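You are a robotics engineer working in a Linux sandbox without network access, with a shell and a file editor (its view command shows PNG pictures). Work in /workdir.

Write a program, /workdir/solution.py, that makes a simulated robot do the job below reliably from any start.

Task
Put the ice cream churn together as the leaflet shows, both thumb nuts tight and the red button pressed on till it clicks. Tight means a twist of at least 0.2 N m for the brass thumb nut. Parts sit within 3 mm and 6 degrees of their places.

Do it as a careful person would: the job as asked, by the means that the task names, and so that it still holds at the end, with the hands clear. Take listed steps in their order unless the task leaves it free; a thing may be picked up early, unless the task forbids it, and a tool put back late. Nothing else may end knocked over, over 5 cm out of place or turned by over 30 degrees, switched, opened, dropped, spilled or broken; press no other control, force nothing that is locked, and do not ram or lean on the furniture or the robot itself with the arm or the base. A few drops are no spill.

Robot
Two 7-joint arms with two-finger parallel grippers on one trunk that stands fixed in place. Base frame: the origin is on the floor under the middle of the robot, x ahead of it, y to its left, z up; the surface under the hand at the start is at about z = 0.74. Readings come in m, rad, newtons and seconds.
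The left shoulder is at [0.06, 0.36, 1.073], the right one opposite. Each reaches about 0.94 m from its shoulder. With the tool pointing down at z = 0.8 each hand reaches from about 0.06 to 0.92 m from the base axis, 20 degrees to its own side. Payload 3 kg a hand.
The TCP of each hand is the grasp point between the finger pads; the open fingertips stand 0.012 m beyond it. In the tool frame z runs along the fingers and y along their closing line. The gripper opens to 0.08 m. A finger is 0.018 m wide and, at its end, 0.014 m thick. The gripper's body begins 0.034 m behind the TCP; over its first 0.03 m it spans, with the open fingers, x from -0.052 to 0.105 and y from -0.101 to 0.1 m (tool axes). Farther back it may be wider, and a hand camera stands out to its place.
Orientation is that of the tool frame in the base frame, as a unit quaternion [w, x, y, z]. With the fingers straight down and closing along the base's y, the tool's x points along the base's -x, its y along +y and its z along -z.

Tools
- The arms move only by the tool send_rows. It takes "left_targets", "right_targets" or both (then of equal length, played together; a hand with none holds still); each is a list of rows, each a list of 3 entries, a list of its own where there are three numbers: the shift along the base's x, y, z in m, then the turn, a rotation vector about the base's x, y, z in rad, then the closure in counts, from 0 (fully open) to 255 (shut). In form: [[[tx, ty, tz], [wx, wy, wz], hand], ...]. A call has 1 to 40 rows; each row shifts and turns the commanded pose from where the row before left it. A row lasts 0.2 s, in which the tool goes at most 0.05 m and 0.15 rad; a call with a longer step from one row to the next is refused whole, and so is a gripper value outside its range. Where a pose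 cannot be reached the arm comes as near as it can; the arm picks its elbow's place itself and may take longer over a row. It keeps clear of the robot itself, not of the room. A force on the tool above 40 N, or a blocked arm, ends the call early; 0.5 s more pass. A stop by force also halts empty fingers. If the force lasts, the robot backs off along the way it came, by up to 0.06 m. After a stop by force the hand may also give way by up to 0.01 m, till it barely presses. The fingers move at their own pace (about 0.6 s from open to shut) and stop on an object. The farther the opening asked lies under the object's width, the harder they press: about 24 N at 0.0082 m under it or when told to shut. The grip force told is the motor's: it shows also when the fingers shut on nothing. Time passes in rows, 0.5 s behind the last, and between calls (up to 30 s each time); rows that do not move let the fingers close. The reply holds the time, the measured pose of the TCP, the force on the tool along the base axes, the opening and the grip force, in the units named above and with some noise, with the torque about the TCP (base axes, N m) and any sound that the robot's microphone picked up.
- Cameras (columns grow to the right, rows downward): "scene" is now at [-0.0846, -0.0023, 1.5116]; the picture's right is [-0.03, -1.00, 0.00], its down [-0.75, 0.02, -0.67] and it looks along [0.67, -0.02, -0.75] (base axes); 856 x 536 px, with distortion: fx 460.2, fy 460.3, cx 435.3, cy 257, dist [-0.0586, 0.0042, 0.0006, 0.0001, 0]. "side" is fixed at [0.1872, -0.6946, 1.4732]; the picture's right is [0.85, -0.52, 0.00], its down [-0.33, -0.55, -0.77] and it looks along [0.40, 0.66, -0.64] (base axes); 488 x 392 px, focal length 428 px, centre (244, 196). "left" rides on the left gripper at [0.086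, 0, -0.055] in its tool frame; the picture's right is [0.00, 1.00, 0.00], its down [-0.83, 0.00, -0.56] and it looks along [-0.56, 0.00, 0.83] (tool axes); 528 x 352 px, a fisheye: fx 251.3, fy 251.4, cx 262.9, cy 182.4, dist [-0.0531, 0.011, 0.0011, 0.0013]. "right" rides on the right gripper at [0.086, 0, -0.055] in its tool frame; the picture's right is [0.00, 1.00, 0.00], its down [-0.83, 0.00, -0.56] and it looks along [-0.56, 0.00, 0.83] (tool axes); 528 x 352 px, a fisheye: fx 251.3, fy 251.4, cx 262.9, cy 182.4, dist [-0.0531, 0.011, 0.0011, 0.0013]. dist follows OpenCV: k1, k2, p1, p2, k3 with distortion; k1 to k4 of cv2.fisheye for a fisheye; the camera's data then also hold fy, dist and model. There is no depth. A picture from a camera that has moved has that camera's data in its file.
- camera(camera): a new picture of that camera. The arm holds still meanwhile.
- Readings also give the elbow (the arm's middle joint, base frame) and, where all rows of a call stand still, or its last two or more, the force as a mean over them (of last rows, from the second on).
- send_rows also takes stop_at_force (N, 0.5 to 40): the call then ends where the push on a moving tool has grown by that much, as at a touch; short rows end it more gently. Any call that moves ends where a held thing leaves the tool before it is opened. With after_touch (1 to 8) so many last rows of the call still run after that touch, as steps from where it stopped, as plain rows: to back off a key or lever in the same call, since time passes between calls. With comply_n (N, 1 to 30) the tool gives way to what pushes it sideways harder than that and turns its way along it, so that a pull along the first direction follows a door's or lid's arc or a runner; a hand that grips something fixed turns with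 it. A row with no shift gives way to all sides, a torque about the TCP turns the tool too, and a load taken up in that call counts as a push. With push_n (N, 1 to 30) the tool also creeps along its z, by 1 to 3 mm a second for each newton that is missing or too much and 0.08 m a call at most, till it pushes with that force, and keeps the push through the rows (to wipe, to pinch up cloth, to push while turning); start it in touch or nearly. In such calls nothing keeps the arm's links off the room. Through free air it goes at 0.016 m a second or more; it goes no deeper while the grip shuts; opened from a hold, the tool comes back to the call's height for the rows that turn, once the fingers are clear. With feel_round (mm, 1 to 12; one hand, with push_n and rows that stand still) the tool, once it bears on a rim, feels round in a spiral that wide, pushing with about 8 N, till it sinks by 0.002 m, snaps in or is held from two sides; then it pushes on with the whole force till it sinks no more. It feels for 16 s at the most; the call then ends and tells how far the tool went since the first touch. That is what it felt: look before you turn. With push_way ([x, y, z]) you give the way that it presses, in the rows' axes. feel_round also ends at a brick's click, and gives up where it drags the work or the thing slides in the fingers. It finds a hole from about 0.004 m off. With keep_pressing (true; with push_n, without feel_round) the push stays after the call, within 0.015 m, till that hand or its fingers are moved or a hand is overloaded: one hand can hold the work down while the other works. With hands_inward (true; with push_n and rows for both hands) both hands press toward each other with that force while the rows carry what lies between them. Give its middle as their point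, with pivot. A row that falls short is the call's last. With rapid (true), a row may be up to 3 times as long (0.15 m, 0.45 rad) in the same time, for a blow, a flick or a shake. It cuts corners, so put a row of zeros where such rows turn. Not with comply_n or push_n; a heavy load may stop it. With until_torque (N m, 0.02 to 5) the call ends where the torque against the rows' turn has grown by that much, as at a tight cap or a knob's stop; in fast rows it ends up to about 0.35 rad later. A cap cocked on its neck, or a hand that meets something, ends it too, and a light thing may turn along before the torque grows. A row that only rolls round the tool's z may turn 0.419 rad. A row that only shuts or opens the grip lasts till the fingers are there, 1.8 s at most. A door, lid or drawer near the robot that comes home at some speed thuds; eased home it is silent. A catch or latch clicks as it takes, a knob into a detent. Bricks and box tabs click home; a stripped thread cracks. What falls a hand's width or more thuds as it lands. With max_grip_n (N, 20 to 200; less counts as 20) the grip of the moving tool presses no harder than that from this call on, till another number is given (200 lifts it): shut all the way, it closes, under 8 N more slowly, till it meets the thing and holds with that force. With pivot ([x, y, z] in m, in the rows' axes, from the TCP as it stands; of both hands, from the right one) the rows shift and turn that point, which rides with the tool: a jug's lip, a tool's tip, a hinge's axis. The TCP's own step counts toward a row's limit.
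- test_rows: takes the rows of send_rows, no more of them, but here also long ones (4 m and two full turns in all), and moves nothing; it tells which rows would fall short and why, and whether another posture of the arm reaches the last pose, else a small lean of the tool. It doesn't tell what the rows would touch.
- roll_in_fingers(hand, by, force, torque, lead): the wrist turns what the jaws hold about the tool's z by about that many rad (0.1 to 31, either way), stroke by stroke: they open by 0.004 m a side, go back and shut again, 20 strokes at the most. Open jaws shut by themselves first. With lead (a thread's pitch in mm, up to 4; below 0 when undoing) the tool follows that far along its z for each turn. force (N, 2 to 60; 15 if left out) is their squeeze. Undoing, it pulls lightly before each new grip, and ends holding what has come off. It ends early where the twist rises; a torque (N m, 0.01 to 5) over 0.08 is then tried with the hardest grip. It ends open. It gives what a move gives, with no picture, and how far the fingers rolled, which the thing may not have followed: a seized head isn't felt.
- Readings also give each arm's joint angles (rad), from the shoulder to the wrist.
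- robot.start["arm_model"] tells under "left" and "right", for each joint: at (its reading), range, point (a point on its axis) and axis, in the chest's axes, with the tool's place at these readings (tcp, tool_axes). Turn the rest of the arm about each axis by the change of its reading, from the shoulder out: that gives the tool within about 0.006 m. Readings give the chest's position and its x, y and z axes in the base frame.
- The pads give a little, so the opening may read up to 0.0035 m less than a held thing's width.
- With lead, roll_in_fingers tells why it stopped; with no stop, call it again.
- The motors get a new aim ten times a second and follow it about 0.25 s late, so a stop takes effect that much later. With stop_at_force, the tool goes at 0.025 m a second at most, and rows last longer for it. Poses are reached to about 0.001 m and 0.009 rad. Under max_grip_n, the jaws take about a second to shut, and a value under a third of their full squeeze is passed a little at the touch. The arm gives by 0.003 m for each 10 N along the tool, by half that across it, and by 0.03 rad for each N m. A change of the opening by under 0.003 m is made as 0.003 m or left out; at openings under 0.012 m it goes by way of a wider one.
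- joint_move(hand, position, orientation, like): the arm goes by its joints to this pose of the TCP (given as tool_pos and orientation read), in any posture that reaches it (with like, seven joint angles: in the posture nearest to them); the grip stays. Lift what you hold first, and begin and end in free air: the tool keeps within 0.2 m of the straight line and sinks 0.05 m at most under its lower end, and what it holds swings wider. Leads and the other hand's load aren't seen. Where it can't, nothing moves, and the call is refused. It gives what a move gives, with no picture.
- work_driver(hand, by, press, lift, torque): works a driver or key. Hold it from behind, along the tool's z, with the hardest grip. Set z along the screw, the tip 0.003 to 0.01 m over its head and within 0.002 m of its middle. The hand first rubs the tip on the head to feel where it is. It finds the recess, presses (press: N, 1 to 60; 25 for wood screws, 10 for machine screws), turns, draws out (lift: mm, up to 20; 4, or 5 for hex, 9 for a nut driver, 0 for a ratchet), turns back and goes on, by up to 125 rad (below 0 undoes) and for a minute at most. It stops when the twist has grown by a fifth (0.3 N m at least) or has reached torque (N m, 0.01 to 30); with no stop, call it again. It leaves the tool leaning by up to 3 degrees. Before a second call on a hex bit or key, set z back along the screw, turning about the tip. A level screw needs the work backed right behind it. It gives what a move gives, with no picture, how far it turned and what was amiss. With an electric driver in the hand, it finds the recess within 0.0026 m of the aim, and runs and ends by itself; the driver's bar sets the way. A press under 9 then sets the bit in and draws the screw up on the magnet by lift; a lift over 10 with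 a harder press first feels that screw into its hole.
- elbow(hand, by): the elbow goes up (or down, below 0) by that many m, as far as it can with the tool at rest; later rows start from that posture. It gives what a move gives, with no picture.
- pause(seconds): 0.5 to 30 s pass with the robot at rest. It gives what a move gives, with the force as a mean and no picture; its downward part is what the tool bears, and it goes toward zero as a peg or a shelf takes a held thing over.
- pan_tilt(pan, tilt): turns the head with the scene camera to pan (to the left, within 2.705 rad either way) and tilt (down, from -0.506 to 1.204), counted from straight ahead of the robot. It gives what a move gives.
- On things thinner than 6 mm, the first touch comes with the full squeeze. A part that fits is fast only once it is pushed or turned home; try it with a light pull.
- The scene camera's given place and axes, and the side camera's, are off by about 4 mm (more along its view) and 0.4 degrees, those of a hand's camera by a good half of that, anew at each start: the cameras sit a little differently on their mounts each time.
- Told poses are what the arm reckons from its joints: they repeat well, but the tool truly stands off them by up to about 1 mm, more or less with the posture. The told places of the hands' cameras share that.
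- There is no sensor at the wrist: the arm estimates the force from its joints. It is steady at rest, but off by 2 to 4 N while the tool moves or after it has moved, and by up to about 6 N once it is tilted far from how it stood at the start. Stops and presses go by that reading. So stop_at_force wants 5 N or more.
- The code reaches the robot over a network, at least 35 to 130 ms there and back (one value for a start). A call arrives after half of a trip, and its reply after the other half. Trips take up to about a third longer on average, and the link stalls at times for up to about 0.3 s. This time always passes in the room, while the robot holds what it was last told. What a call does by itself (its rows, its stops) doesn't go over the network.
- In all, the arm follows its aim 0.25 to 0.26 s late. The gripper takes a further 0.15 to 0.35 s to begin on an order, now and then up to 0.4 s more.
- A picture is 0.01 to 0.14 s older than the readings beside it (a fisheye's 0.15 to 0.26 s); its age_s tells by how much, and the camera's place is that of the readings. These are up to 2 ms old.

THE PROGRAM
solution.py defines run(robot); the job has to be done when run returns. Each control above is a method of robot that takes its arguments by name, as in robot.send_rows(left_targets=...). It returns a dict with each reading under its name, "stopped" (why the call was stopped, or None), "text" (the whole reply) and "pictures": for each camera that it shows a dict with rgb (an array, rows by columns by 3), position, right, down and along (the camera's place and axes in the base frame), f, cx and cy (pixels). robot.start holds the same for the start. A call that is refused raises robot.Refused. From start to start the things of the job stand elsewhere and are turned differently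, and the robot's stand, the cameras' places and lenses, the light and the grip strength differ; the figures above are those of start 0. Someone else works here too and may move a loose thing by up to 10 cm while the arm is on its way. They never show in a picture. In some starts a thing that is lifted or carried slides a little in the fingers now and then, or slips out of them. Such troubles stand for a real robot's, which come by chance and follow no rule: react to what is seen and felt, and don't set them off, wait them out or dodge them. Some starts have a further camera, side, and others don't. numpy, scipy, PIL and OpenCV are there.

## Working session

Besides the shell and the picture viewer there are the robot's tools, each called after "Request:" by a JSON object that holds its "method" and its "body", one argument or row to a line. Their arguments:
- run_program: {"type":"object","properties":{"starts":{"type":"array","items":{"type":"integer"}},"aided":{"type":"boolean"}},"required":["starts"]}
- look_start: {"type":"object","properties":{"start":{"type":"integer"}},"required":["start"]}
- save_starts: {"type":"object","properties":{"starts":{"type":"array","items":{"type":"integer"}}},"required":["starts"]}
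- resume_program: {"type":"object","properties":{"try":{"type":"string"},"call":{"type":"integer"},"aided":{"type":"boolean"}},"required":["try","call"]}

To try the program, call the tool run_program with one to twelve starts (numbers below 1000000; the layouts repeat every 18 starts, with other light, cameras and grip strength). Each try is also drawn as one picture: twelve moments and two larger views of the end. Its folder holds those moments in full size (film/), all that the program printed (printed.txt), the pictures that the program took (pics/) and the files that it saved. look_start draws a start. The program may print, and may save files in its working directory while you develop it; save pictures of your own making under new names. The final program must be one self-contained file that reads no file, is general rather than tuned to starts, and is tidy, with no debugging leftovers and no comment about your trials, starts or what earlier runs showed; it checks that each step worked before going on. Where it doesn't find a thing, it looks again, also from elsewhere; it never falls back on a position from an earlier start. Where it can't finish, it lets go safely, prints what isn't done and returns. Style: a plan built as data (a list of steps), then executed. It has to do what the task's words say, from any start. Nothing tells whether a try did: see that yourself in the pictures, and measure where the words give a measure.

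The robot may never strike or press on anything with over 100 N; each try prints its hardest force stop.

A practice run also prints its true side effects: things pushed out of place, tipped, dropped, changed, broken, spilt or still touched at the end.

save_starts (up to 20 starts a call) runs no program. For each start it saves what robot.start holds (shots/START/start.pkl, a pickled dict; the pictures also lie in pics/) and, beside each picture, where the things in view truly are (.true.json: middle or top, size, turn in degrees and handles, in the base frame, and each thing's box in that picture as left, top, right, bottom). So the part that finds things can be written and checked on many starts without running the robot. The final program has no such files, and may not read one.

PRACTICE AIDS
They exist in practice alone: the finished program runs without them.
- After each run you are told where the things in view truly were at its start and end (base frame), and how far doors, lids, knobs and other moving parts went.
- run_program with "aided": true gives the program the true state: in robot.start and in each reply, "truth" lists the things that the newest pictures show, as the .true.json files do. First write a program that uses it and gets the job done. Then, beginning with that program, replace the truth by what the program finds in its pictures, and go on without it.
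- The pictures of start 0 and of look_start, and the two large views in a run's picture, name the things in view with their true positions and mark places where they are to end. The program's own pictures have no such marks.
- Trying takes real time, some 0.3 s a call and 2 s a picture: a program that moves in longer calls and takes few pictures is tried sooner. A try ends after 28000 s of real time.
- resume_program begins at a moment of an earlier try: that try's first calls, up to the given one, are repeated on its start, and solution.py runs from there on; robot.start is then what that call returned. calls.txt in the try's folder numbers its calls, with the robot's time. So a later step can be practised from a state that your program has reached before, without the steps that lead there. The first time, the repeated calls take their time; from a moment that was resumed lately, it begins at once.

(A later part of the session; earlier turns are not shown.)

```bash
cd /workdir && cat src/e_bench.py
```

```text
# ---------------------------------------------------------------- the workbench: finding, taking and carrying things

CRUISE_Z = TABLE_Z + 0.21  # empty hands cross the table no lower than this
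SLIDE = 0.01               # allowance for a load that slides down in the fingers
LEANS = (0, -15, 15, -30, 30, -45, 45)


@dataclass(eq=False)
class Thing:
    name: str
    kind: Kind
    frame: np.ndarray = None  # where it is; None if that is unknown
    last: np.ndarray = None   # where it was last seen
    seat: np.ndarray = None   # its pose in the pail's frame, once it is put in
    fallen: bool = False      # whether it may lie otherwise than upright
    missed: list = field(default_factory=list)  # where a hand has looked for it in vain

    @property
    def middle(self):
        return apply(self.frame, self.kind.shape.centre)

    @property
    def toppled(self):
        return tilt_of(self.frame) > 1

    def handles(self):
        """All grasps on it as it lies, also those with a leaning hand."""
        return self.kind.grasps(range(-165, 181, 15), rest=self.frame) if self.toppled else self.kind.grasps(LEANS)


@dataclass
class Transfer:
    cost: float
    arm: Arm
    grasp: Grasp
    goal: np.ndarray  # the thing in the base frame


class Bench:
    def __init__(self, robot):
        self.robot = robot
        self.sounds = []  # what the microphone has picked up
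        self.arms = [Arm(robot, name, self.sounds) for name in ("left", "right")]
        names = ("pail", "leaflet", "carton", "lid", "bridge", "can", "paddle", "crank", "nut", "nut", "button")
        self.things = [Thing(name, KINDS[name]) for name in names]
        self.pail, self.parts = self.things[0], self.things[3:]
        self.table = []  # points at which things were seen to stand
        self.blind = []  # points from which a camera has missed a thing

    def named(self, name):
        return [thing for thing in self.things if thing.name == name]

    def loose(self):
        """The parts that lie about in known places."""
        held = [arm.thing for arm in self.arms]
        return [part for part in self.parts if part.seat is None and part.frame is not None and part not in held]

    def riders(self, thing):
        """The parts that move with a thing."""
        return [part for part in self.parts if thing is self.pail and part.seat is not None]

    def place(self, thing, frame):
        thing.frame, thing.last = frame, thing.last if frame is None else frame
        for rider in self.riders(thing):
            rider.last = thing.last @ rider.seat
            rider.frame = None if frame is None else rider.last
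        if thing.seat is not None:
            thing.seat = inv(self.pail.frame) @ frame

    def bodies(self, *but):
        return [(t.kind.shape, t.frame) for t in self.things if t.frame is not None and t not in but]

    def surroundings(self, thing):
        """The bodies that stay where they are when a thing moves, and those that go with it."""
        riders = self.riders(thing)
        return self.bodies(thing, *riders), [(rider.kind.shape, rider.seat) for rider in riders]

    def cloud(self, *moving):
        """Points on everything that does not move with these things; the churn counts even when it is out of sight."""
        churn = [self.pail, *self.riders(self.pail)]
        moving = [*moving, *churn] if self.pail in moving else moving
        bodies = self.bodies(*moving)
        if self.pail.frame is None and self.pail.last is not None:
            bodies += [(thing.kind.shape, thing.last) for thing in churn if thing not in moving]
        return np.vstack([np.zeros((1, 3)), *(apply(frame, shape.cloud) for shape, frame in bodies)])

    def on_table(self, points):
        return Delaunay(self.table, qhull_options="QJ").find_simplex(points) >= 0

    # -- finding

    def spot(self, view, thing, near=None, within=0.0, to_beat=0.0, rests=None):
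        """Searches one picture for a thing, all over the table or near a point."""
        def allowed(point, margin):
            if near is not None:
                return apart(point, near) < within + margin
            if not kind.grips:
                return 0.8 - margin < point[0] < 1.3 + margin and abs(point[1]) < 0.7 + margin
            return 0.25 - margin < point[0] < 1.03 + margin and abs(point[1]) < 0.68 + margin and \
                all(apart(point, place) > 0.02 - margin for place in thing.missed)

        kind, obstacles = thing.kind, cKDTree(self.cloud(thing))
        distance = 1.35 * (view.eye[2] - TABLE_Z) if near is None else np.linalg.norm(view.eye - near)
        for frame, quality in detect(view, kind, rests or kind.rests(thing.fallen), *self.surroundings(thing),
                                     allowed, distance):
            crowded = np.mean(obstacles.query(apply(frame, kind.shape.cloud))[0] < 5 * MM) > 0.15
            if quality > max(kind.sure, to_beat) and (rests or not crowded):
                stands = thing.last is not None and tilt_of(frame) + tilt_of(thing.last) < 0.5
                self.place(thing, untwisted(frame, thing.last, kind.period) if stands and kind.grips else frame)
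                self.table += [frame[:2, 3]] if kind.grips and not thing.fallen else []
                return True
        return False

    def survey(self):
        """Looks over the whole table from the head, with the arms out of the way."""
        for arm in self.arms:
            self.park(arm)
        self.robot.pan_tilt(pan=0.05, tilt=0.8)
        view = View(self.robot.camera(camera="scene")["pictures"]["scene"])
        for thing in self.things:
            if thing.frame is None and thing.seat is None:
                self.spot(view, thing, to_beat=thing.kind.sure + 0.1 * (thing in self.parts))

    def lookouts(self):
        """Poses from which a hand's camera sees the table from other sides."""
        middle = self.pail.frame[:3, 3] if self.pail.frame is not None else np.array([0.62, 0, 0])
        for ahead, aside, yaw in ((0.05, 0.17, 1.3), (0.0, 0.36, 0.6), (-0.2, 0.1, 0.0), (-0.2, 0.45, 0.0),
                                  (0.1, 0.3, 2.6)):
            for arm in self.arms:
                tool = pose((middle[0] + ahead, middle[1] + aside * arm.side, 1.05), rot(z=-yaw * arm.side) @ DOWN)
                yield arm, arm.drawn_in(tool, 0.04)

    def find(self, things):
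        """Makes sure that the places of these things are known."""
        def missing():
            return [thing for thing in things if thing.frame is None]

        if missing():
            self.survey()
        for arm, tool in self.lookouts():
            if missing():
                self.travel(arm, tool)
                view = arm.look()
                for thing in missing():
                    if thing.seat is None:
                        self.spot(view, thing)
        for thing in missing():
            thing.missed.clear()
            thing.fallen = True
            raise Mishap(f"the {thing.name} is nowhere to be seen")

    def refine(self, view, thing):
        """Measures a thing in a close picture, and searches around if it isn't where it was. Gives how far it is."""
        kind, before, near = thing.kind, thing.frame, thing.middle
        fits = [fit_resting(view, kind.shape, before, *self.surroundings(thing))]
        if thing is self.pail and fits[0][1] < kind.sure + 0.2:
            fits.append(fit_resting(view, kind.shape, before, *self.surroundings(thing), (48, 27, 15, 8, 4, 2.5, 1.5)))
        frame, quality = max(fits, key=lambda result: result[1])
        self.place(thing, untwisted(frame, before, kind.period))
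        doubt = thing.fallen or quality < kind.sure + 0.15
        if doubt and not self.spot(view, thing, near, 0.04, quality + 0.05) and quality < kind.sure:
            if not self.spot(view, thing, near, 0.14) and quality < kind.sure - 0.15 * thing.toppled:
                self.place(thing, before)
                if kind.falls and not thing.fallen:
                    thing.fallen = True
                    return self.refine(view, thing)
                self.place(thing, None)
                self.blind.append(view.eye)
                thing.missed += [] if self.riders(thing) else [before[:3, 3]]
                raise Mishap(f"the {thing.name} is not where it was")
        return np.linalg.norm(apply(thing.frame, kind.shape.corners) - apply(before, kind.shape.corners), axis=1).max()

    def glance_around(self, view, thing):
        """Brings the places of a thing's neighbours up to date, as far as the picture shows them."""
        for part in self.loose():
            if part is not thing and apart(part.middle, thing.middle) < 0.25:
                if outline(view, part.kind.shape, part.frame, self.bodies(part), 100).seen > 0.7:
                    any(self.spot(view, part, part.middle, within, part.kind.sure + 0.1) for within in (0.03, 0.12))

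    def look_at(self, point, height, turn=0.0):
        """Takes a picture from the handiest hand, held over a point and turned by about so much. Gives both."""
        def effort(choice):
            arm, tool = choice
            turned = abs(arm.lean_and_yaw(tool)[1] - arm.lean_and_yaw(arm.aim)[1])
            blind = sum(apart(tool @ CAMERA_MOUNT, eye) < 0.07 for eye in self.blind)
            return arm.strain(tool) + 30 * apart(tool, point) + apart(tool, arm.aim) + 0.3 * abs(turned - turn) + blind

        choices = [(arm, arm.drawn_in(pose((*point[:2], TABLE_Z + height), rot(z=yaw) @ DOWN), 0.012))
                   for arm in self.arms for yaw in arm.lean_and_yaw(arm.aim)[1] + np.radians(ANY_TURN)]
        arm, tool = min(choices, key=effort)
        self.travel(arm, at_height(tool, self.headroom(arm, [tool], 0.02)[0]))
        return arm, arm.look()

    def inspect(self, thing):
        _, view = self.look_at(thing.middle, 0.04 + 1.6 * thing.kind.shape.radius)
        self.refine(view, thing)
        self.glance_around(view, thing)

    # -- moving among the things

    def park(self, arm):
        if np.linalg.norm((arm.tool - arm.home)[:3, 3]) > 0.02:
            arm.follow(self.route(arm, arm.home), 0.048)
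        if arm.swivel > 0.6:
            arm.raise_elbow()

    def make_way_for(self, arm):
        self.park(self.arms[arm is self.arms[0]])
        if arm.swivel > 1.4 and not arm.thing:
            arm.follow(self.route(arm, arm.ready), 0.048)
            arm.unwind()

    def travel(self, arm, goal):
        self.make_way_for(arm)
        arm.follow(self.route(arm, goal), 0.025 if arm.thing else 0.048)
        if not arm.thing:
            arm.open(FULLY_OPEN)

    def headroom(self, arm, path, margin):
        """For each pose, the least height from which the hand and its load are clear of everything."""
        points = self.cloud(arm.thing)
        obstacles, opening = cKDTree(points), arm.width if arm.thing else FULLY_OPEN
        load = np.zeros((1, 3))
        if arm.thing:
            load = apply(arm.hold, arm.thing.kind.shape.cloud[::2])
            load = np.vstack([load, load + SLIDE * UP])

        def clear(tool):
            carried = apply(tool, load)
            return min(hand_over_table(tool, opening), carried[:, 2].min() - TABLE_Z) >= margin and \
                obstacles.query(carried, distance_upper_bound=margin)[0].min() >= margin and \
                arm.clearance(tool, opening, points) >= margin

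        lifts = np.arange(0, 0.4, 0.008)
        return np.array([tool[2, 3] + next((lift for lift in lifts if clear(shifted(tool, lift * UP))), lifts[-1])
                         for tool in path])

    def route(self, arm, goal):
        """Straight up, across and gently down. A load goes no higher than it has to."""
        path = [arm.aim, *arm.between(arm.aim, goal, 0.015 if arm.thing else 0.04, 0.13)]
        if arm.thing:
            path = [at_height(tool, min(arm.aim[2, 3], goal[2, 3])) for tool in path]
        elif apart(arm.aim, goal) > 0.05:
            path = [at_height(tool, max(tool[2, 3], CRUISE_Z)) for tool in path]
        heights = np.pad(self.headroom(arm, path, 0.012 if arm.thing else 0.02), 1, "edge")
        heights = np.max([heights[:-2], heights[1:-1], heights[2:]], axis=0)
        heights = np.minimum(np.maximum.accumulate(heights), np.maximum.accumulate(heights[::-1])[::-1])
        path = list(map(at_height, path, heights))
        return path + arm.between(path[-1], goal, 0.015, 0.13)

    # -- choosing a grasp

    @staticmethod
    def awkwardness(arm, tool, opening, points, margin=5 * MM):
        """The cost of bringing the hand down to a pose; infinite if it would touch something."""
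        if hand_over_table(tool, opening) < 0.5 * MM:
            return np.inf
        over = backed_off(tool)
        cost = max(arm.strain(tool), arm.strain(at_height(over, max(tool[2, 3] + 0.1, CRUISE_Z))))
        if cost == np.inf:
            return np.inf
        room = FAR
        for frame in (tool, over, shifted(over, 0.03 * UP), shifted(over, 0.06 * UP)):
            room = min(room, arm.clearance(frame, opening, points))
            if room < margin:
                return np.inf
        return cost + 2 * (1 - room / FAR) ** 2

    def takings(self, thing, grasps, margin=5 * MM, without=None):
        """The (arm, grasp) pairs by which a thing can be taken where it lies."""
        points = self.cloud(thing, without)
        return ((arm, grasp) for grasp in grasps for arm in self.arms
                if self.awkwardness(arm, thing.frame @ grasp.frame, grasp.gape, points, margin) < np.inf)

    def transfers(self, thing, start, goals, takings, gap=GAPE, margin=8 * MM):
        """All ways for one hand to bring a thing from start to one of the goals, the easiest first."""
        points, costs, found = self.cloud(thing), {}, []
        for arm, grasp in takings:
            taking = self.awkwardness(arm, start @ grasp.frame, grasp.gape, points)
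            for goal in goals if taking < np.inf else ():
                tool = goal @ grasp.frame
                key = arm, *np.round(tool, 3).ravel()
                if key not in costs:
                    costs[key] = self.awkwardness(arm, tool, grasp.width + gap, points, margin)
                if costs[key] < np.inf:
                    turn = arm.lean_and_yaw(tool)[1] - arm.lean_and_yaw(start @ grasp.frame)[1]
                    found.append(Transfer(taking + costs[key] + 0.1 * abs(turn), arm, grasp, goal))
        return sorted(found, key=lambda transfer: transfer.cost)

    def first_reachable(self, thing, transfers):
        for transfer in transfers[:3] + transfers[3::len(transfers) // 8 + 1]:
            self.make_way_for(transfer.arm)
            ends = [frame @ transfer.grasp.frame for frame in (thing.frame, transfer.goal)]
            over = [shifted(tool, 0.1 * UP) for tool in ends]
            if transfer.arm.can_follow([over[0], ends[0], *over, ends[1]]):
                return transfer
        return None

    def in_reach(self, frame, spare):
        return {arm for arm in self.arms if arm.forearm(pose((*frame[:2, 3], CRUISE_Z + 0.05), DOWN))[1] > spare}

    # -- taking and letting go

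    def take(self, thing, arm, grasp):
        hover = shifted(backed_off(thing.frame @ grasp.frame), 0.015 * UP)
        top = apply(thing.frame, thing.kind.shape.corners)[:, 2].max()
        hover = at_height(hover, max(self.headroom(arm, [hover], 0.02)[0], top + 0.025))
        self.travel(arm, hover)
        view = arm.look()
        moved = self.refine(view, thing)
        self.glance_around(view, thing)
        tool = thing.frame @ grasp.frame
        if moved > 0.03 or np.linalg.norm(rotvec(inv(tool) @ hover)) > 0.6 or \
                self.awkwardness(arm, tool, grasp.gape, self.cloud(thing), 2 * MM) == np.inf:
            raise Mishap(f"the {thing.name} does not lie as it did")
        arm.open(grasp.gape)
        arm.follow([at_height(backed_off(tool), hover[2, 3]), backed_off(tool)], 0.02)
        if self.refine(arm.look(), thing) > 8 * MM:
            raise Mishap(f"the {thing.name} has moved")
        arm.settle(thing.frame @ grasp.frame, 0.8 * MM)
        arm.width = grasp.width
        arm.shut()
        arm.send(arm.still(1))
        if not arm.grips():
            arm.open(FULLY_OPEN)
            raise Astray(thing, "did not come between the fingers")
        off_centre = (inv(arm.tool) @ thing.frame @ grasp.frame)[1, 3]
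        self.place(thing, shifted(thing.frame, -off_centre * arm.tool[:3, 1]))
        frame, quality = self.measure(arm.look(), thing, slack_of((3, 3, 0.1), (0.1, 0.1, 5)))
        arm.thing, arm.width = thing, arm.read("opening")
        arm.hold = inv(arm.tool) @ (frame if quality > 0.55 else thing.frame)

    def measure(self, view, thing, slack, axes=None, reaches=(6, 4, 2.5, 1.5)):
        frame, quality = fit(view, thing.kind.shape, thing.frame, self.bodies(thing), slack, axes, reaches)
        return untwisted(frame, thing.frame, thing.kind.period), quality

    def check_hold(self, arm, view):
        """Measures how the thing sits in the fingers; that it has slid is believed only where it clearly shows.

        Tells whether the result can be trusted: the pads sink in farther when a thing hangs at their edge."""
        thing, tool = arm.thing, arm.tool
        shape, held = thing.kind.shape, tool @ arm.hold
        thing.frame, swing = held, np.array([3, 8]) * (shape.radius > 0.025)
        fits = [(held, 0.55), self.measure(view, thing, slack_of((1, 0.3, 0.1), (0.2, 0.2, 2)), tool)]
        for drop in (3 * MM, 14 * MM):
            thing.frame = shifted(held, drop * tool[:3, 2])
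            frame, quality = self.measure(view, thing, slack_of((3, 0.5, 3), (*swing, 5)), tool, (16, 9, 5, 2.5, 1.5))
            rise = max((apply(frame, shape.centre) - apply(held, shape.centre))[2], 0)
            fits.append((frame, quality - 0.05 - 0.1 * rise / MM))
        thing.frame, quality = max(fits, key=lambda result: result[1])
        arm.hold = inv(tool) @ thing.frame
        return quality > 0.7 or arm.read("opening") > arm.width - 0.45 * MM

    def let_go(self, arm, gap=GAPE):
        thing, arm.thing = arm.thing, None
        self.place(thing, arm.tool @ arm.hold)
        arm.open(arm.width + gap)

    def free_places(self, thing, towards):
        """For each spot of the table with room for a thing as it lies, its poses there; the handiest spot first."""
        shape, points = thing.kind.shape, self.cloud(thing)
        grid = np.mgrid[0.3:0.85:0.025, -0.5:0.55:0.025].reshape(2, -1).T
        grid = grid[self.on_table(grid)]
        footprints = cKDTree(points[:, :2])
        room = footprints.query(grid)[0]
        elbow_room = cKDTree(points[points[:, 2] > TABLE_Z + 0.04, :2]).query(grid)[0]
        way = np.linalg.norm(grid - thing.middle[:2], axis=1) + np.linalg.norm(grid - towards[:2], axis=1)
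        order = np.argsort(way + 4 * np.maximum(0.08 - room, 0) + 3 * np.maximum(0.14 - elbow_room, 0))
        lie = (thing.frame if thing.toppled else upright(thing.frame))[:3, :3]
        rest = shape.grounded(pose(-lie @ shape.centre, lie))
        for gap, spot in itertools.product((0.025, 0.012), grid[order][room[order] > 0.04]):
            places = [pose((*spot, 0), rot(z=k * np.pi / 4)) @ rest for k in range(8)]
            places = [place for place in places if footprints.query(apply(place, shape.cloud)[:, :2])[0].min() > gap]
            if places:
                yield places

    def set_down(self, arm, goal):
        """Stands the thing in the fingers on the table."""
        thing = arm.thing
        self.travel(arm, shifted(goal, (0.012 + SLIDE) * UP) @ inv(arm.hold))
        self.check_hold(arm, arm.look())
        tool = goal @ inv(arm.hold)
        tool = shifted(tool, lift_for(tool, arm.width) * UP)
        arm.follow([shifted(tool, 5 * MM * UP)], 0.01)
        arm.lower(tool[2, 3] - MM)
        self.let_go(arm)
        self.place(thing, goal)
        arm.follow([backed_off(arm.aim)], 0.015)

    def move(self, thing, transfers):
        """Takes a thing to another place on the table by one of these ways. Tells whether any was in reach."""
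        transfer = self.first_reachable(thing, transfers)
        if transfer:
            self.take(thing, transfer.arm, transfer.grasp)
            self.set_down(transfer.arm, transfer.goal)
        return bool(transfer)

    def put_back(self, arm):
        """Stands what the fingers hold on a free place of the table."""
        thing, points = arm.thing, self.cloud(arm.thing)
        thing.frame = arm.tool @ arm.hold
        for places in self.free_places(thing, arm.shoulder):
            costs = [self.awkwardness(arm, shifted(p, 0.01 * UP) @ inv(arm.hold), FULLY_OPEN, points) for p in places]
            if min(costs) < np.inf and arm in self.in_reach(places[0], 0.03):
                return self.set_down(arm, places[np.argmin(costs)])
        raise Mishap(f"there is no room to put the {thing.name} down")

    def ease_down(self, arm):
        """Lowers what the fingers hold till it bears on something, and lets it go."""
        arm.lower(TABLE_Z + FINGERTIP)
        self.let_go(arm)

    def relay(self, thing, takings, towards, receivers, onward):
        """Sets a part down where one of the receivers can go on with it. Tells whether there was a way.

        onward gives the transfers that are possible from a pose."""
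        hands = {arm for arm, _ in takings}, receivers
        spots = (places for places in self.free_places(thing, towards)
                 if all(arms & self.in_reach(places[0], 0.03) for arms in hands))
        for places in itertools.islice(spots, 0, 90, 3):
            transfers = self.transfers(thing, thing.frame, places, takings)
            best = {id(transfer.goal): transfer for transfer in reversed(transfers)}.values()
            ways = [(t, onward(t.goal)) for t in (best if thing.toppled or thing.kind.period > 1 else transfers[:1])]
            ranked = sorted(((t.cost + then[0].cost, t) for t, then in ways if then), key=lambda pair: pair[0])
            if self.move(thing, [transfer for _, transfer in ranked]):
                return True
        return False

    def tips(self, thing, grasps, start, places):
        """All ways to tip a toppled part by about a quarter turn towards upright, on its way to one of the places."""
        shape, wanted, found = thing.kind.shape, 0 if tilt_of(start) < 2 else np.pi / 2, []
        for grasp, angle in itertools.product(grasps, np.radians((-90, -75, 75, 90))):
            tip = pose(shape.centre, rot(*angle * grasp.frame[:3, 1])) @ pose(-shape.centre)
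            lift = lift_for(shape.grounded(start @ tip) @ grasp.frame, grasp.width)
            if abs(tilt_of(start @ tip) - wanted) < 0.33 and lift < 8 * MM:
                goals = [shifted(shape.grounded(place @ tip), lift * UP) for place in places]
                found += self.transfers(thing, start, goals, itertools.product(self.arms, [grasp]))
        return sorted(found, key=lambda transfer: transfer.cost)

    def upend(self, thing):
        """Tips a toppled part towards upright, or else brings it where that can be done. Tells whether either went."""
        grasps, inward = thing.handles(), thing.middle * (0.5, 1, 1)
        return any(self.move(thing, self.tips(thing, grasps, thing.frame, places))
                   for places in itertools.islice(self.free_places(thing, inward), 0, 30, 5)) or \
            self.relay(thing, list(self.takings(thing, grasps)), inward, set(self.arms),
                       lambda start: self.tips(thing, grasps, start, [start]))
```

```bash
cd /workdir && cat src/f_job.py
```

```text
# ---------------------------------------------------------------- the job

THREAD_LEAD = 1.0 * MM / (2 * np.pi)  # per radian
TIGHT = 0.2         # N m
NUT_SQUEEZE = 28.0  # N; with it the fingers slip on a tight nut before the whole pail turns along
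PRESS = 28.0        # N
STROKE = 2.2        # how far the wrist is wound to either side (rad)
SEARCH = sorted(itertools.product(0.85 * np.arange(-4, 5), repeat=2),  # mm in the tool's axes; the camera
                key=lambda spot: np.hypot(spot[0], 2.2 * spot[1]))     # tells y far better than x


@dataclass
class Step:
    part: str
    onto: str            # the part that guides it
    seat: tuple          # where it ends, in the pail's frame (mm)
    entry: float         # the height at which it begins to engage (mm)
    rest: float          # the height down to which the fingers bring it (mm)
    turns: tuple = ANY_TURN  # its possible turns in the pail's frame (degrees)
    spins: tuple = None  # the grasps that suit, if not all
    gap: float = 12      # by how much the fingers open to let it go (mm)
    wiggle: float = 0    # the turn to try where it does not go on at once (degrees)
    tries: int = 24      # how often it is offered before it is taken anew
    sag: float = 0       # how far it tips under its own weight once it is on (degrees)
    fasten: object = None
    thing: Thing = None  # the part that this step has put on
    turned: float = 0    # how far that has been screwed down (rad)
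    fast: bool = False   # whether it can no longer be lifted off

    def seats(self, pail):
        return [pail @ pose(np.r_[self.seat[:2], self.rest] * MM, rot(z=np.radians(turn))) for turn in self.turns]

    def holds(self, seat):
        """Whether a part at this pose in the pail's frame sits in its place, fastened or not."""
        tilt = max(0.07, 4 * MM / KINDS[self.part].shape.radius) + np.radians(self.sag)
        return apart(seat, np.array(self.seat) * MM) < 4.5 * MM and tilt_of(seat) < tilt and \
            self.seat[2] - 4 < seat[2, 3] / MM < self.loose_height + 4

    @property
    def loose_height(self):
        return self.rest if self.fasten else self.seat[2]


class Job(Bench):
    # -- getting a part into a hand that reaches its seat

    def get_ready(self):
        """Finds everything, and measures the pail from near by."""
        self.find([self.pail, *self.parts])
        self.inspect(self.pail)
        self.make_room()

    def openings(self):
        """For each loose part near the pail, the ways to take it if the pail were not there; the hardest first."""
        ways = {part: list(self.takings(part, part.handles(), 8 * MM, without=self.pail)) for part in self.loose()
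                if apart(part.middle, self.pail.frame) < 0.4 and part.kind.shape.height_in(part.frame) < 0.01}
        return {part: ways[part] for part in sorted(ways, key=lambda part: len(ways[part])) if ways[part]}

    def workable(self, frame, openings, spare):
        """Whether, with the pail at this pose, the hands would reach all of it and the parts around it."""
        if not all(self.in_reach(frame @ pose((x * MM, 0, 0)), spare) for x in (STUD_X, -STUD_X, 0)):
            return False
        points = apply(frame, CHURN)
        return all(any(self.awkwardness(arm, part.frame @ grasp.frame, grasp.gape, points, spare / 2) < np.inf
                       for arm, grasp in takings) for part, takings in openings.items())

    def make_room(self):
        """Slides the pail by an ear, but only where that is needed and helps, and no farther than it takes."""
        def effort(move):
            hands = self.in_reach(shifted(start, move * (1, 1, 0)), 0.024)
            return np.linalg.norm(move * (1, 1, 0.1)) - 0.03 * len(hands)

        def room(frame):
            return min(obstacles.query(apply(frame, PAIL.cloud[::5]), distance_upper_bound=FAR)[0].min(), 0.012)

        pail, start, openings = self.pail, self.pail.frame, self.openings()
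        if self.workable(start, openings, 0.012):
            return
        obstacles = cKDTree(self.cloud(pail))
        least = room(start) - MM
        grasps = [grasp for grasp in pail.kind.grasps()
                  if all(box_clearance(hand_boxes(grasp.gape), inv(part.seat) @ grasp.frame, part.kind.shape.cloud)
                         for part in self.riders(pail))]
        moves = np.mgrid[-0.24:0.05:0.02, -0.26:0.27:0.02, -0.9:0.91:0.45].reshape(3, -1).T
        for move in sorted(moves, key=effort):
            path = [pose(start[:3, 3] + (x, y, 0), rot(z=turn) @ start[:3, :3])
                    for x, y, turn in np.linspace(move / 12, move, 12)]
            if not (self.on_table(path[-1][:2, 3]) and all(room(frame) >= least for frame in path)
                    and self.workable(path[-1], openings, 0.024)):
                continue
            transfer = self.first_reachable(
                pail, self.transfers(pail, start, path[-1:], self.takings(pail, grasps), margin=5 * MM))
            if transfer:
                arm = transfer.arm
                self.take(pail, arm, transfer.grasp)
                try:
                    arm.follow([at_height(frame @ transfer.grasp.frame, arm.aim[2, 3]) for frame in path], 0.01)
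                finally:
                    if arm.thing:
                        self.let_go(arm)
                return self.inspect(pail)

    def direct(self, step, thing, start):
        takings = itertools.product(self.arms, thing.kind.grasps(spins=step.spins, grips=1))
        return self.transfers(thing, start, step.seats(self.pail.frame), takings, step.gap * MM, 0.3 * MM)

    def bring_nearer(self, step, thing):
        """Sets a part down where a hand that reaches its seat can take it. Tells whether there was a way."""
        seat = step.seats(self.pail.frame)[0]
        return self.relay(thing, list(self.takings(thing, thing.handles())), seat[:3, 3],
                          self.in_reach(seat, 0.008), lambda start: self.direct(step, thing, start))

    def fetch(self, step):
        """Takes the step's part; gives the arm and the part's goal in the pail's frame."""
        loose = [thing for thing in self.named(step.part) if thing.seat is None]
        self.find([self.pail, *loose])
        seat = step.seats(self.pail.frame)[0][:3, 3]
        opposite = 2 * self.pail.frame[:3, 3] - seat
        thing = min(loose, key=lambda t: apart(t.frame, seat) - apart(t.frame, opposite))
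        for _ in range(5):
            if thing.fallen:
                self.inspect(thing)
            transfer = self.first_reachable(thing, self.direct(step, thing, thing.frame))
            if transfer:
                self.take(thing, transfer.arm, transfer.grasp)
                return transfer.arm, inv(self.pail.frame) @ transfer.goal
            if not (self.upend(thing) if thing.toppled else self.bring_nearer(step, thing)):
                break
        self.inspect(thing)
        self.make_room()
        raise Mishap(f"no hand can bring the {thing.name} to the pail")

    # -- putting it on

    def check_churn(self, view, guide):
        """Measures the pail and the part on it that guides the next one; gives by how much the pail has moved."""
        moved = self.refine(view, self.pail)
        self.place(self.pail, PAIL.grounded(self.measure(view, self.pail, slack_of((2, 2, 0.3), (0, 0, 2)))[0]))
        if guide is not self.pail:
            frame, quality = self.measure(view, guide, slack_of((1.5, 1.5, 0.1), (0, 0, 1)))
            if quality > 0.45:
                self.place(guide, frame)
        return moved

    def tool_for(self, step, arm, goal, height):
        """The pose of the tool that holds the part upright at a height (mm), in line with its guide."""
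        guide = self.named(step.onto)[0]
        if guide is not self.pail:
            keyed = wrap(yaw_of(guide.seat), guide.kind.period) if step.wiggle else 0
            goal = pose(guide.seat[:3, 3], rot(z=keyed)) @ goal
        return self.pail.frame @ at_height(goal, height * MM) @ inv(arm.hold)

    def sight(self, arm, guide):
        """Measures the part in the fingers and the churn in one picture; tells whether the pail is where it was."""
        view = arm.look()
        if not self.check_hold(arm, view):
            raise Mishap(f"the {arm.thing.name} hangs loosely in the fingers")
        return self.check_churn(view, guide) < 4 * MM

    def insert(self, step, arm, goal):
        """Lowers the part to its place. Where it bears too soon, it is lifted a little and offered a bit aside."""
        offers = [pose((x * MM, y * MM, 0)) for x, y in SEARCH]
        for k, turn in enumerate((1, -1, 2, -2, 4, -4) if step.wiggle else ()):
            offers.insert(3 + 2 * k, pose(rotation=rot(z=np.radians(turn * step.wiggle))))
        level, queue, found = step.entry, offers[:step.tries], np.eye(4)
        while queue:
            offer = found @ queue.pop(0)
            home, over = (self.tool_for(step, arm, goal, height) @ offer for height in (step.rest, level + 2.5))
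            if arm.clearance(home, arm.width, self.cloud(arm.thing)) <= 0:
                raise Mishap(f"the {step.part} has slid too far in the fingers")
            arm.settle(over, lever=arm.thing.kind.shape.radius * bool(step.wiggle))
            lands = step.rest == step.seat[2] or step.fasten
            left = (arm.lower(home[2, 3] - 2 * MM * bool(lands)) - home[2, 3]) / MM
            if left < 2.5:
                return
            if step.rest + left < level - 3:
                level, queue, found = step.rest + left, offers[:step.tries], offer
            arm.follow([shifted(arm.aim, 4 * MM * UP)])
            if not self.sight(arm, self.pail):
                raise Mishap("the pail has moved")
        raise Mishap(f"the {step.part} does not go on")

    def put_on(self, step):
        arm, goal = self.fetch(step)
        self.sounds.clear()
        thing, guide, high = arm.thing, self.named(step.onto)[0], max(step.entry + 16, 160)
        for _ in range(3):
            self.travel(arm, self.tool_for(step, arm, goal, high))
            if self.sight(arm, guide):
                break
        arm.follow([self.tool_for(step, arm, goal, height) for height in (high, step.entry + 10)], 0.015)
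        self.sight(arm, guide)
        self.insert(step, arm, goal)
        self.let_go(arm, step.gap * MM)
        self.count_in(step, thing)
        arm.follow([backed_off(arm.aim)], 0.015)

    def count_in(self, step, thing):
        """From now on the part counts as a piece of the churn, settled in its place."""
        seat = at_height(upright(inv(self.pail.frame) @ thing.frame), step.loose_height * MM)
        step.thing, thing.seat = thing, seat @ pose(rotation=rot(y=np.radians(step.sag)))
        self.place(thing, self.pail.frame @ thing.seat)

    def confirm(self, step):
        """Checks that the step's part sits in its place, if need be from another side. Gives the arm over it."""
        thing, tilt = step.thing, 0.5 + step.sag / 2
        for turn in (0, 1.6):
            arm, view = self.look_at(thing.frame[:3, 3], max(step.entry, 150) * MM + 0.035, turn)
            self.check_churn(view, self.pail)
            frame, quality = self.measure(view, thing, slack_of((1.5, 1.5, 1.5), (tilt, tilt, 10)))
            if quality > 0.4 and step.holds(inv(self.pail.frame) @ frame):
                self.place(thing, self.measure(view, thing, slack_of((1.5, 1.5, 0), (0, 0, 10)))[0])
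                return arm
        raise Astray(thing, "does not sit in its place")

    # -- fastening

    def screw_down(self, step, arm):
        """Runs a nut down its stud in long strokes, then nudges it on till the wrist has felt it tight many times."""
        nut, grasp = step.thing, step.thing.kind.grasps()[0]
        thread, felt = (step.rest - step.seat[2]) * MM / THREAD_LEAD, 0
        arm.width = grasp.width
        arm.open(arm.width + step.gap * MM)
        while felt < 6:
            left = thread - step.turned
            if left < -10:
                step.turned = thread
                raise Mishap("the nut does not get tight")
            self.place(nut, at_height(nut.frame, TABLE_Z + step.seat[2] * MM + max(left, 0) * THREAD_LEAD))
            if left < 0:  # a tight nut drags the pail along
                self.check_churn(arm.look(), self.pail)
            stroke = np.clip(left - 0.6, 0.15 if felt else 0.2, 2 * STROKE)
            place = apply(nut.frame, grasp.frame[:3, 3])
            rewind = arm.wound - stroke < -STROKE - 0.1 or arm.tool[2, 3] > place[2] + 0.01
            if rewind:
                arm.roll(STROKE - arm.wound, 0.4)
            if rewind or apart(arm.tool, place) > 2 * MM:
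                arm.settle(pose(place, arm.aim[:3, :3]), 0.7 * MM, 0)
            arm.shut(NUT_SQUEEZE)
            if not arm.grips():
                arm.open(arm.width + step.gap * MM)
                raise Astray(nut, "is not on its stud")
            turn, stopped = arm.roll(-stroke, np.clip(stroke / 5, 0.04, 0.28), THREAD_LEAD * (left > 0),
                                     until_torque=1.5 * TIGHT)
            step.turned -= turn
            step.fast = step.turned > 2 * np.pi
            self.place(nut, nut.frame @ pose(rotation=rot(z=turn)))
            loaded = arm.read("torque")[2]
            arm.open(arm.width + step.gap * MM)
            felt = felt + bool(stopped or loaded - arm.read("torque")[2] >= TIGHT) if -turn < 0.3 else 0
        arm.follow([backed_off(arm.aim)], 0.015)

    def click_on(self, step, arm):
        """Presses the button home with the shut fingertips."""
        top = apply(step.thing.frame, (0, 0, BUTTON.corners[:, 2].max() + FINGERTIP))
        arm.shut()
        arm.settle(pose(top + 5 * MM * UP, arm.aim[:3, :3]), lever=0)
        arm.lower(top[2] - 0.018, PRESS, MM)
        arm.follow([backed_off(arm.aim)], 0.015)
        step.fast = any("click" in sound or "snap" in sound for sound in self.sounds)
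        if not step.fast:
            raise Mishap("the button has not clicked")

    # -- one step of the plan

    def do(self, step):
        if step.thing is None:
            self.put_on(step)
        self.find([self.pail])
        arm = self.confirm(step)
        if step.fasten:
            step.fasten(self, step, arm)
            self.confirm(step)

    def trace(self, step, thing):
        """Finds out where a part has got to: into its place after all, onto the table or onto the churn."""
        near = np.append(thing.middle[:2], TABLE_Z)
        step.thing = thing.frame = thing.seat = None
        thing.fallen = True
        _, view = self.look_at(near, 0.28)
        if apart(near, self.pail.frame) < 0.15:
            self.refine(view, self.pail)
            for height in (step.seat[2], step.rest, step.entry):
                seat = at_height(step.seats(self.pail.frame)[0], TABLE_Z + height * MM)
                if self.spot(view, thing, seat[:3, 3], 0.04, rests=[(seat, thing.kind.period)]):
                    if step.holds(inv(self.pail.frame) @ thing.frame):
                        self.count_in(step, thing)
                    return
        step.turned = 0
        self.spot(view, thing, near, 0.25)

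    def recover(self, step, mishap):
        if isinstance(mishap, Bump):
            mishap.arm.follow([shifted(mishap.arm.aim, 0.08 * UP)], 0.01)
            doubted = [self.pail, *self.loose()]
            for thing in doubted:
                self.place(thing, None)
            self.find(doubted)
        for arm in self.arms:
            if arm.thing:
                self.find([self.pail])
                self.put_back(arm)
        if isinstance(mishap, Astray) and mishap.thing is not self.pail and not step.fast:
            self.find([self.pail])
            self.trace(step, mishap.thing)

    def attempt(self, step, tries=12):
        """Does a step, recovering from what goes wrong on the way. Tells whether it is done."""
        last = None
        for _ in range(tries):
            try:
                self.recover(step, last)
                if not self.riders(self.pail):
                    self.get_ready()
                self.do(step)
                return True
            except (Mishap, self.robot.Refused) as mishap:
                print(f"{step.part}: {mishap}")
                last = mishap
            if sum(arm.bumps for arm in self.arms) > 3:
                break
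        return False

    def withdraw(self):
        """Puts down what is still held and takes the hands clear."""
        for action, arm in itertools.product((self.put_back, self.ease_down, self.park), self.arms):
            try:
                if arm.thing or action == self.park:
                    action(arm)
            except (Mishap, self.robot.Refused) as mishap:
                print(mishap)


def make_plan():
    nut = dict(part="nut", onto="pail", entry=150, rest=140, gap=10, fasten=Job.screw_down)
    return [
        Step("can", "pail", (0, 0, 12), entry=24, rest=12, gap=6, tries=3),
        Step("paddle", "can", (0, 0, 16), entry=100, rest=16, turns=(0, 90, 180, 270), gap=20, tries=5),
        Step("lid", "paddle", (0, 0, 93.5), entry=179, rest=124),
        Step("bridge", "pail", (0, 0, 126), entry=179, rest=126, turns=(0, 180), spins=(90, 270), wiggle=0.6),
        Step(seat=(STUD_X, 0, 134), **nut),
        Step(seat=(-STUD_X, 0, 134), **nut),
        Step("crank", "paddle", (0, 0, 152), entry=179, rest=152, turns=(90, 270), spins=(0,), wiggle=5, sag=4.5),
        Step("button", "paddle", (0, 0, 171), entry=179, rest=172, fasten=Job.click_on),
    ]


def run(robot):
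    job, plan = Job(robot), make_plan()
    undone = list(itertools.dropwhile(job.attempt, plan))
    job.withdraw()
    print("Not done: " + ", ".join(step.part for step in undone) if undone else "The churn is put together.")
```

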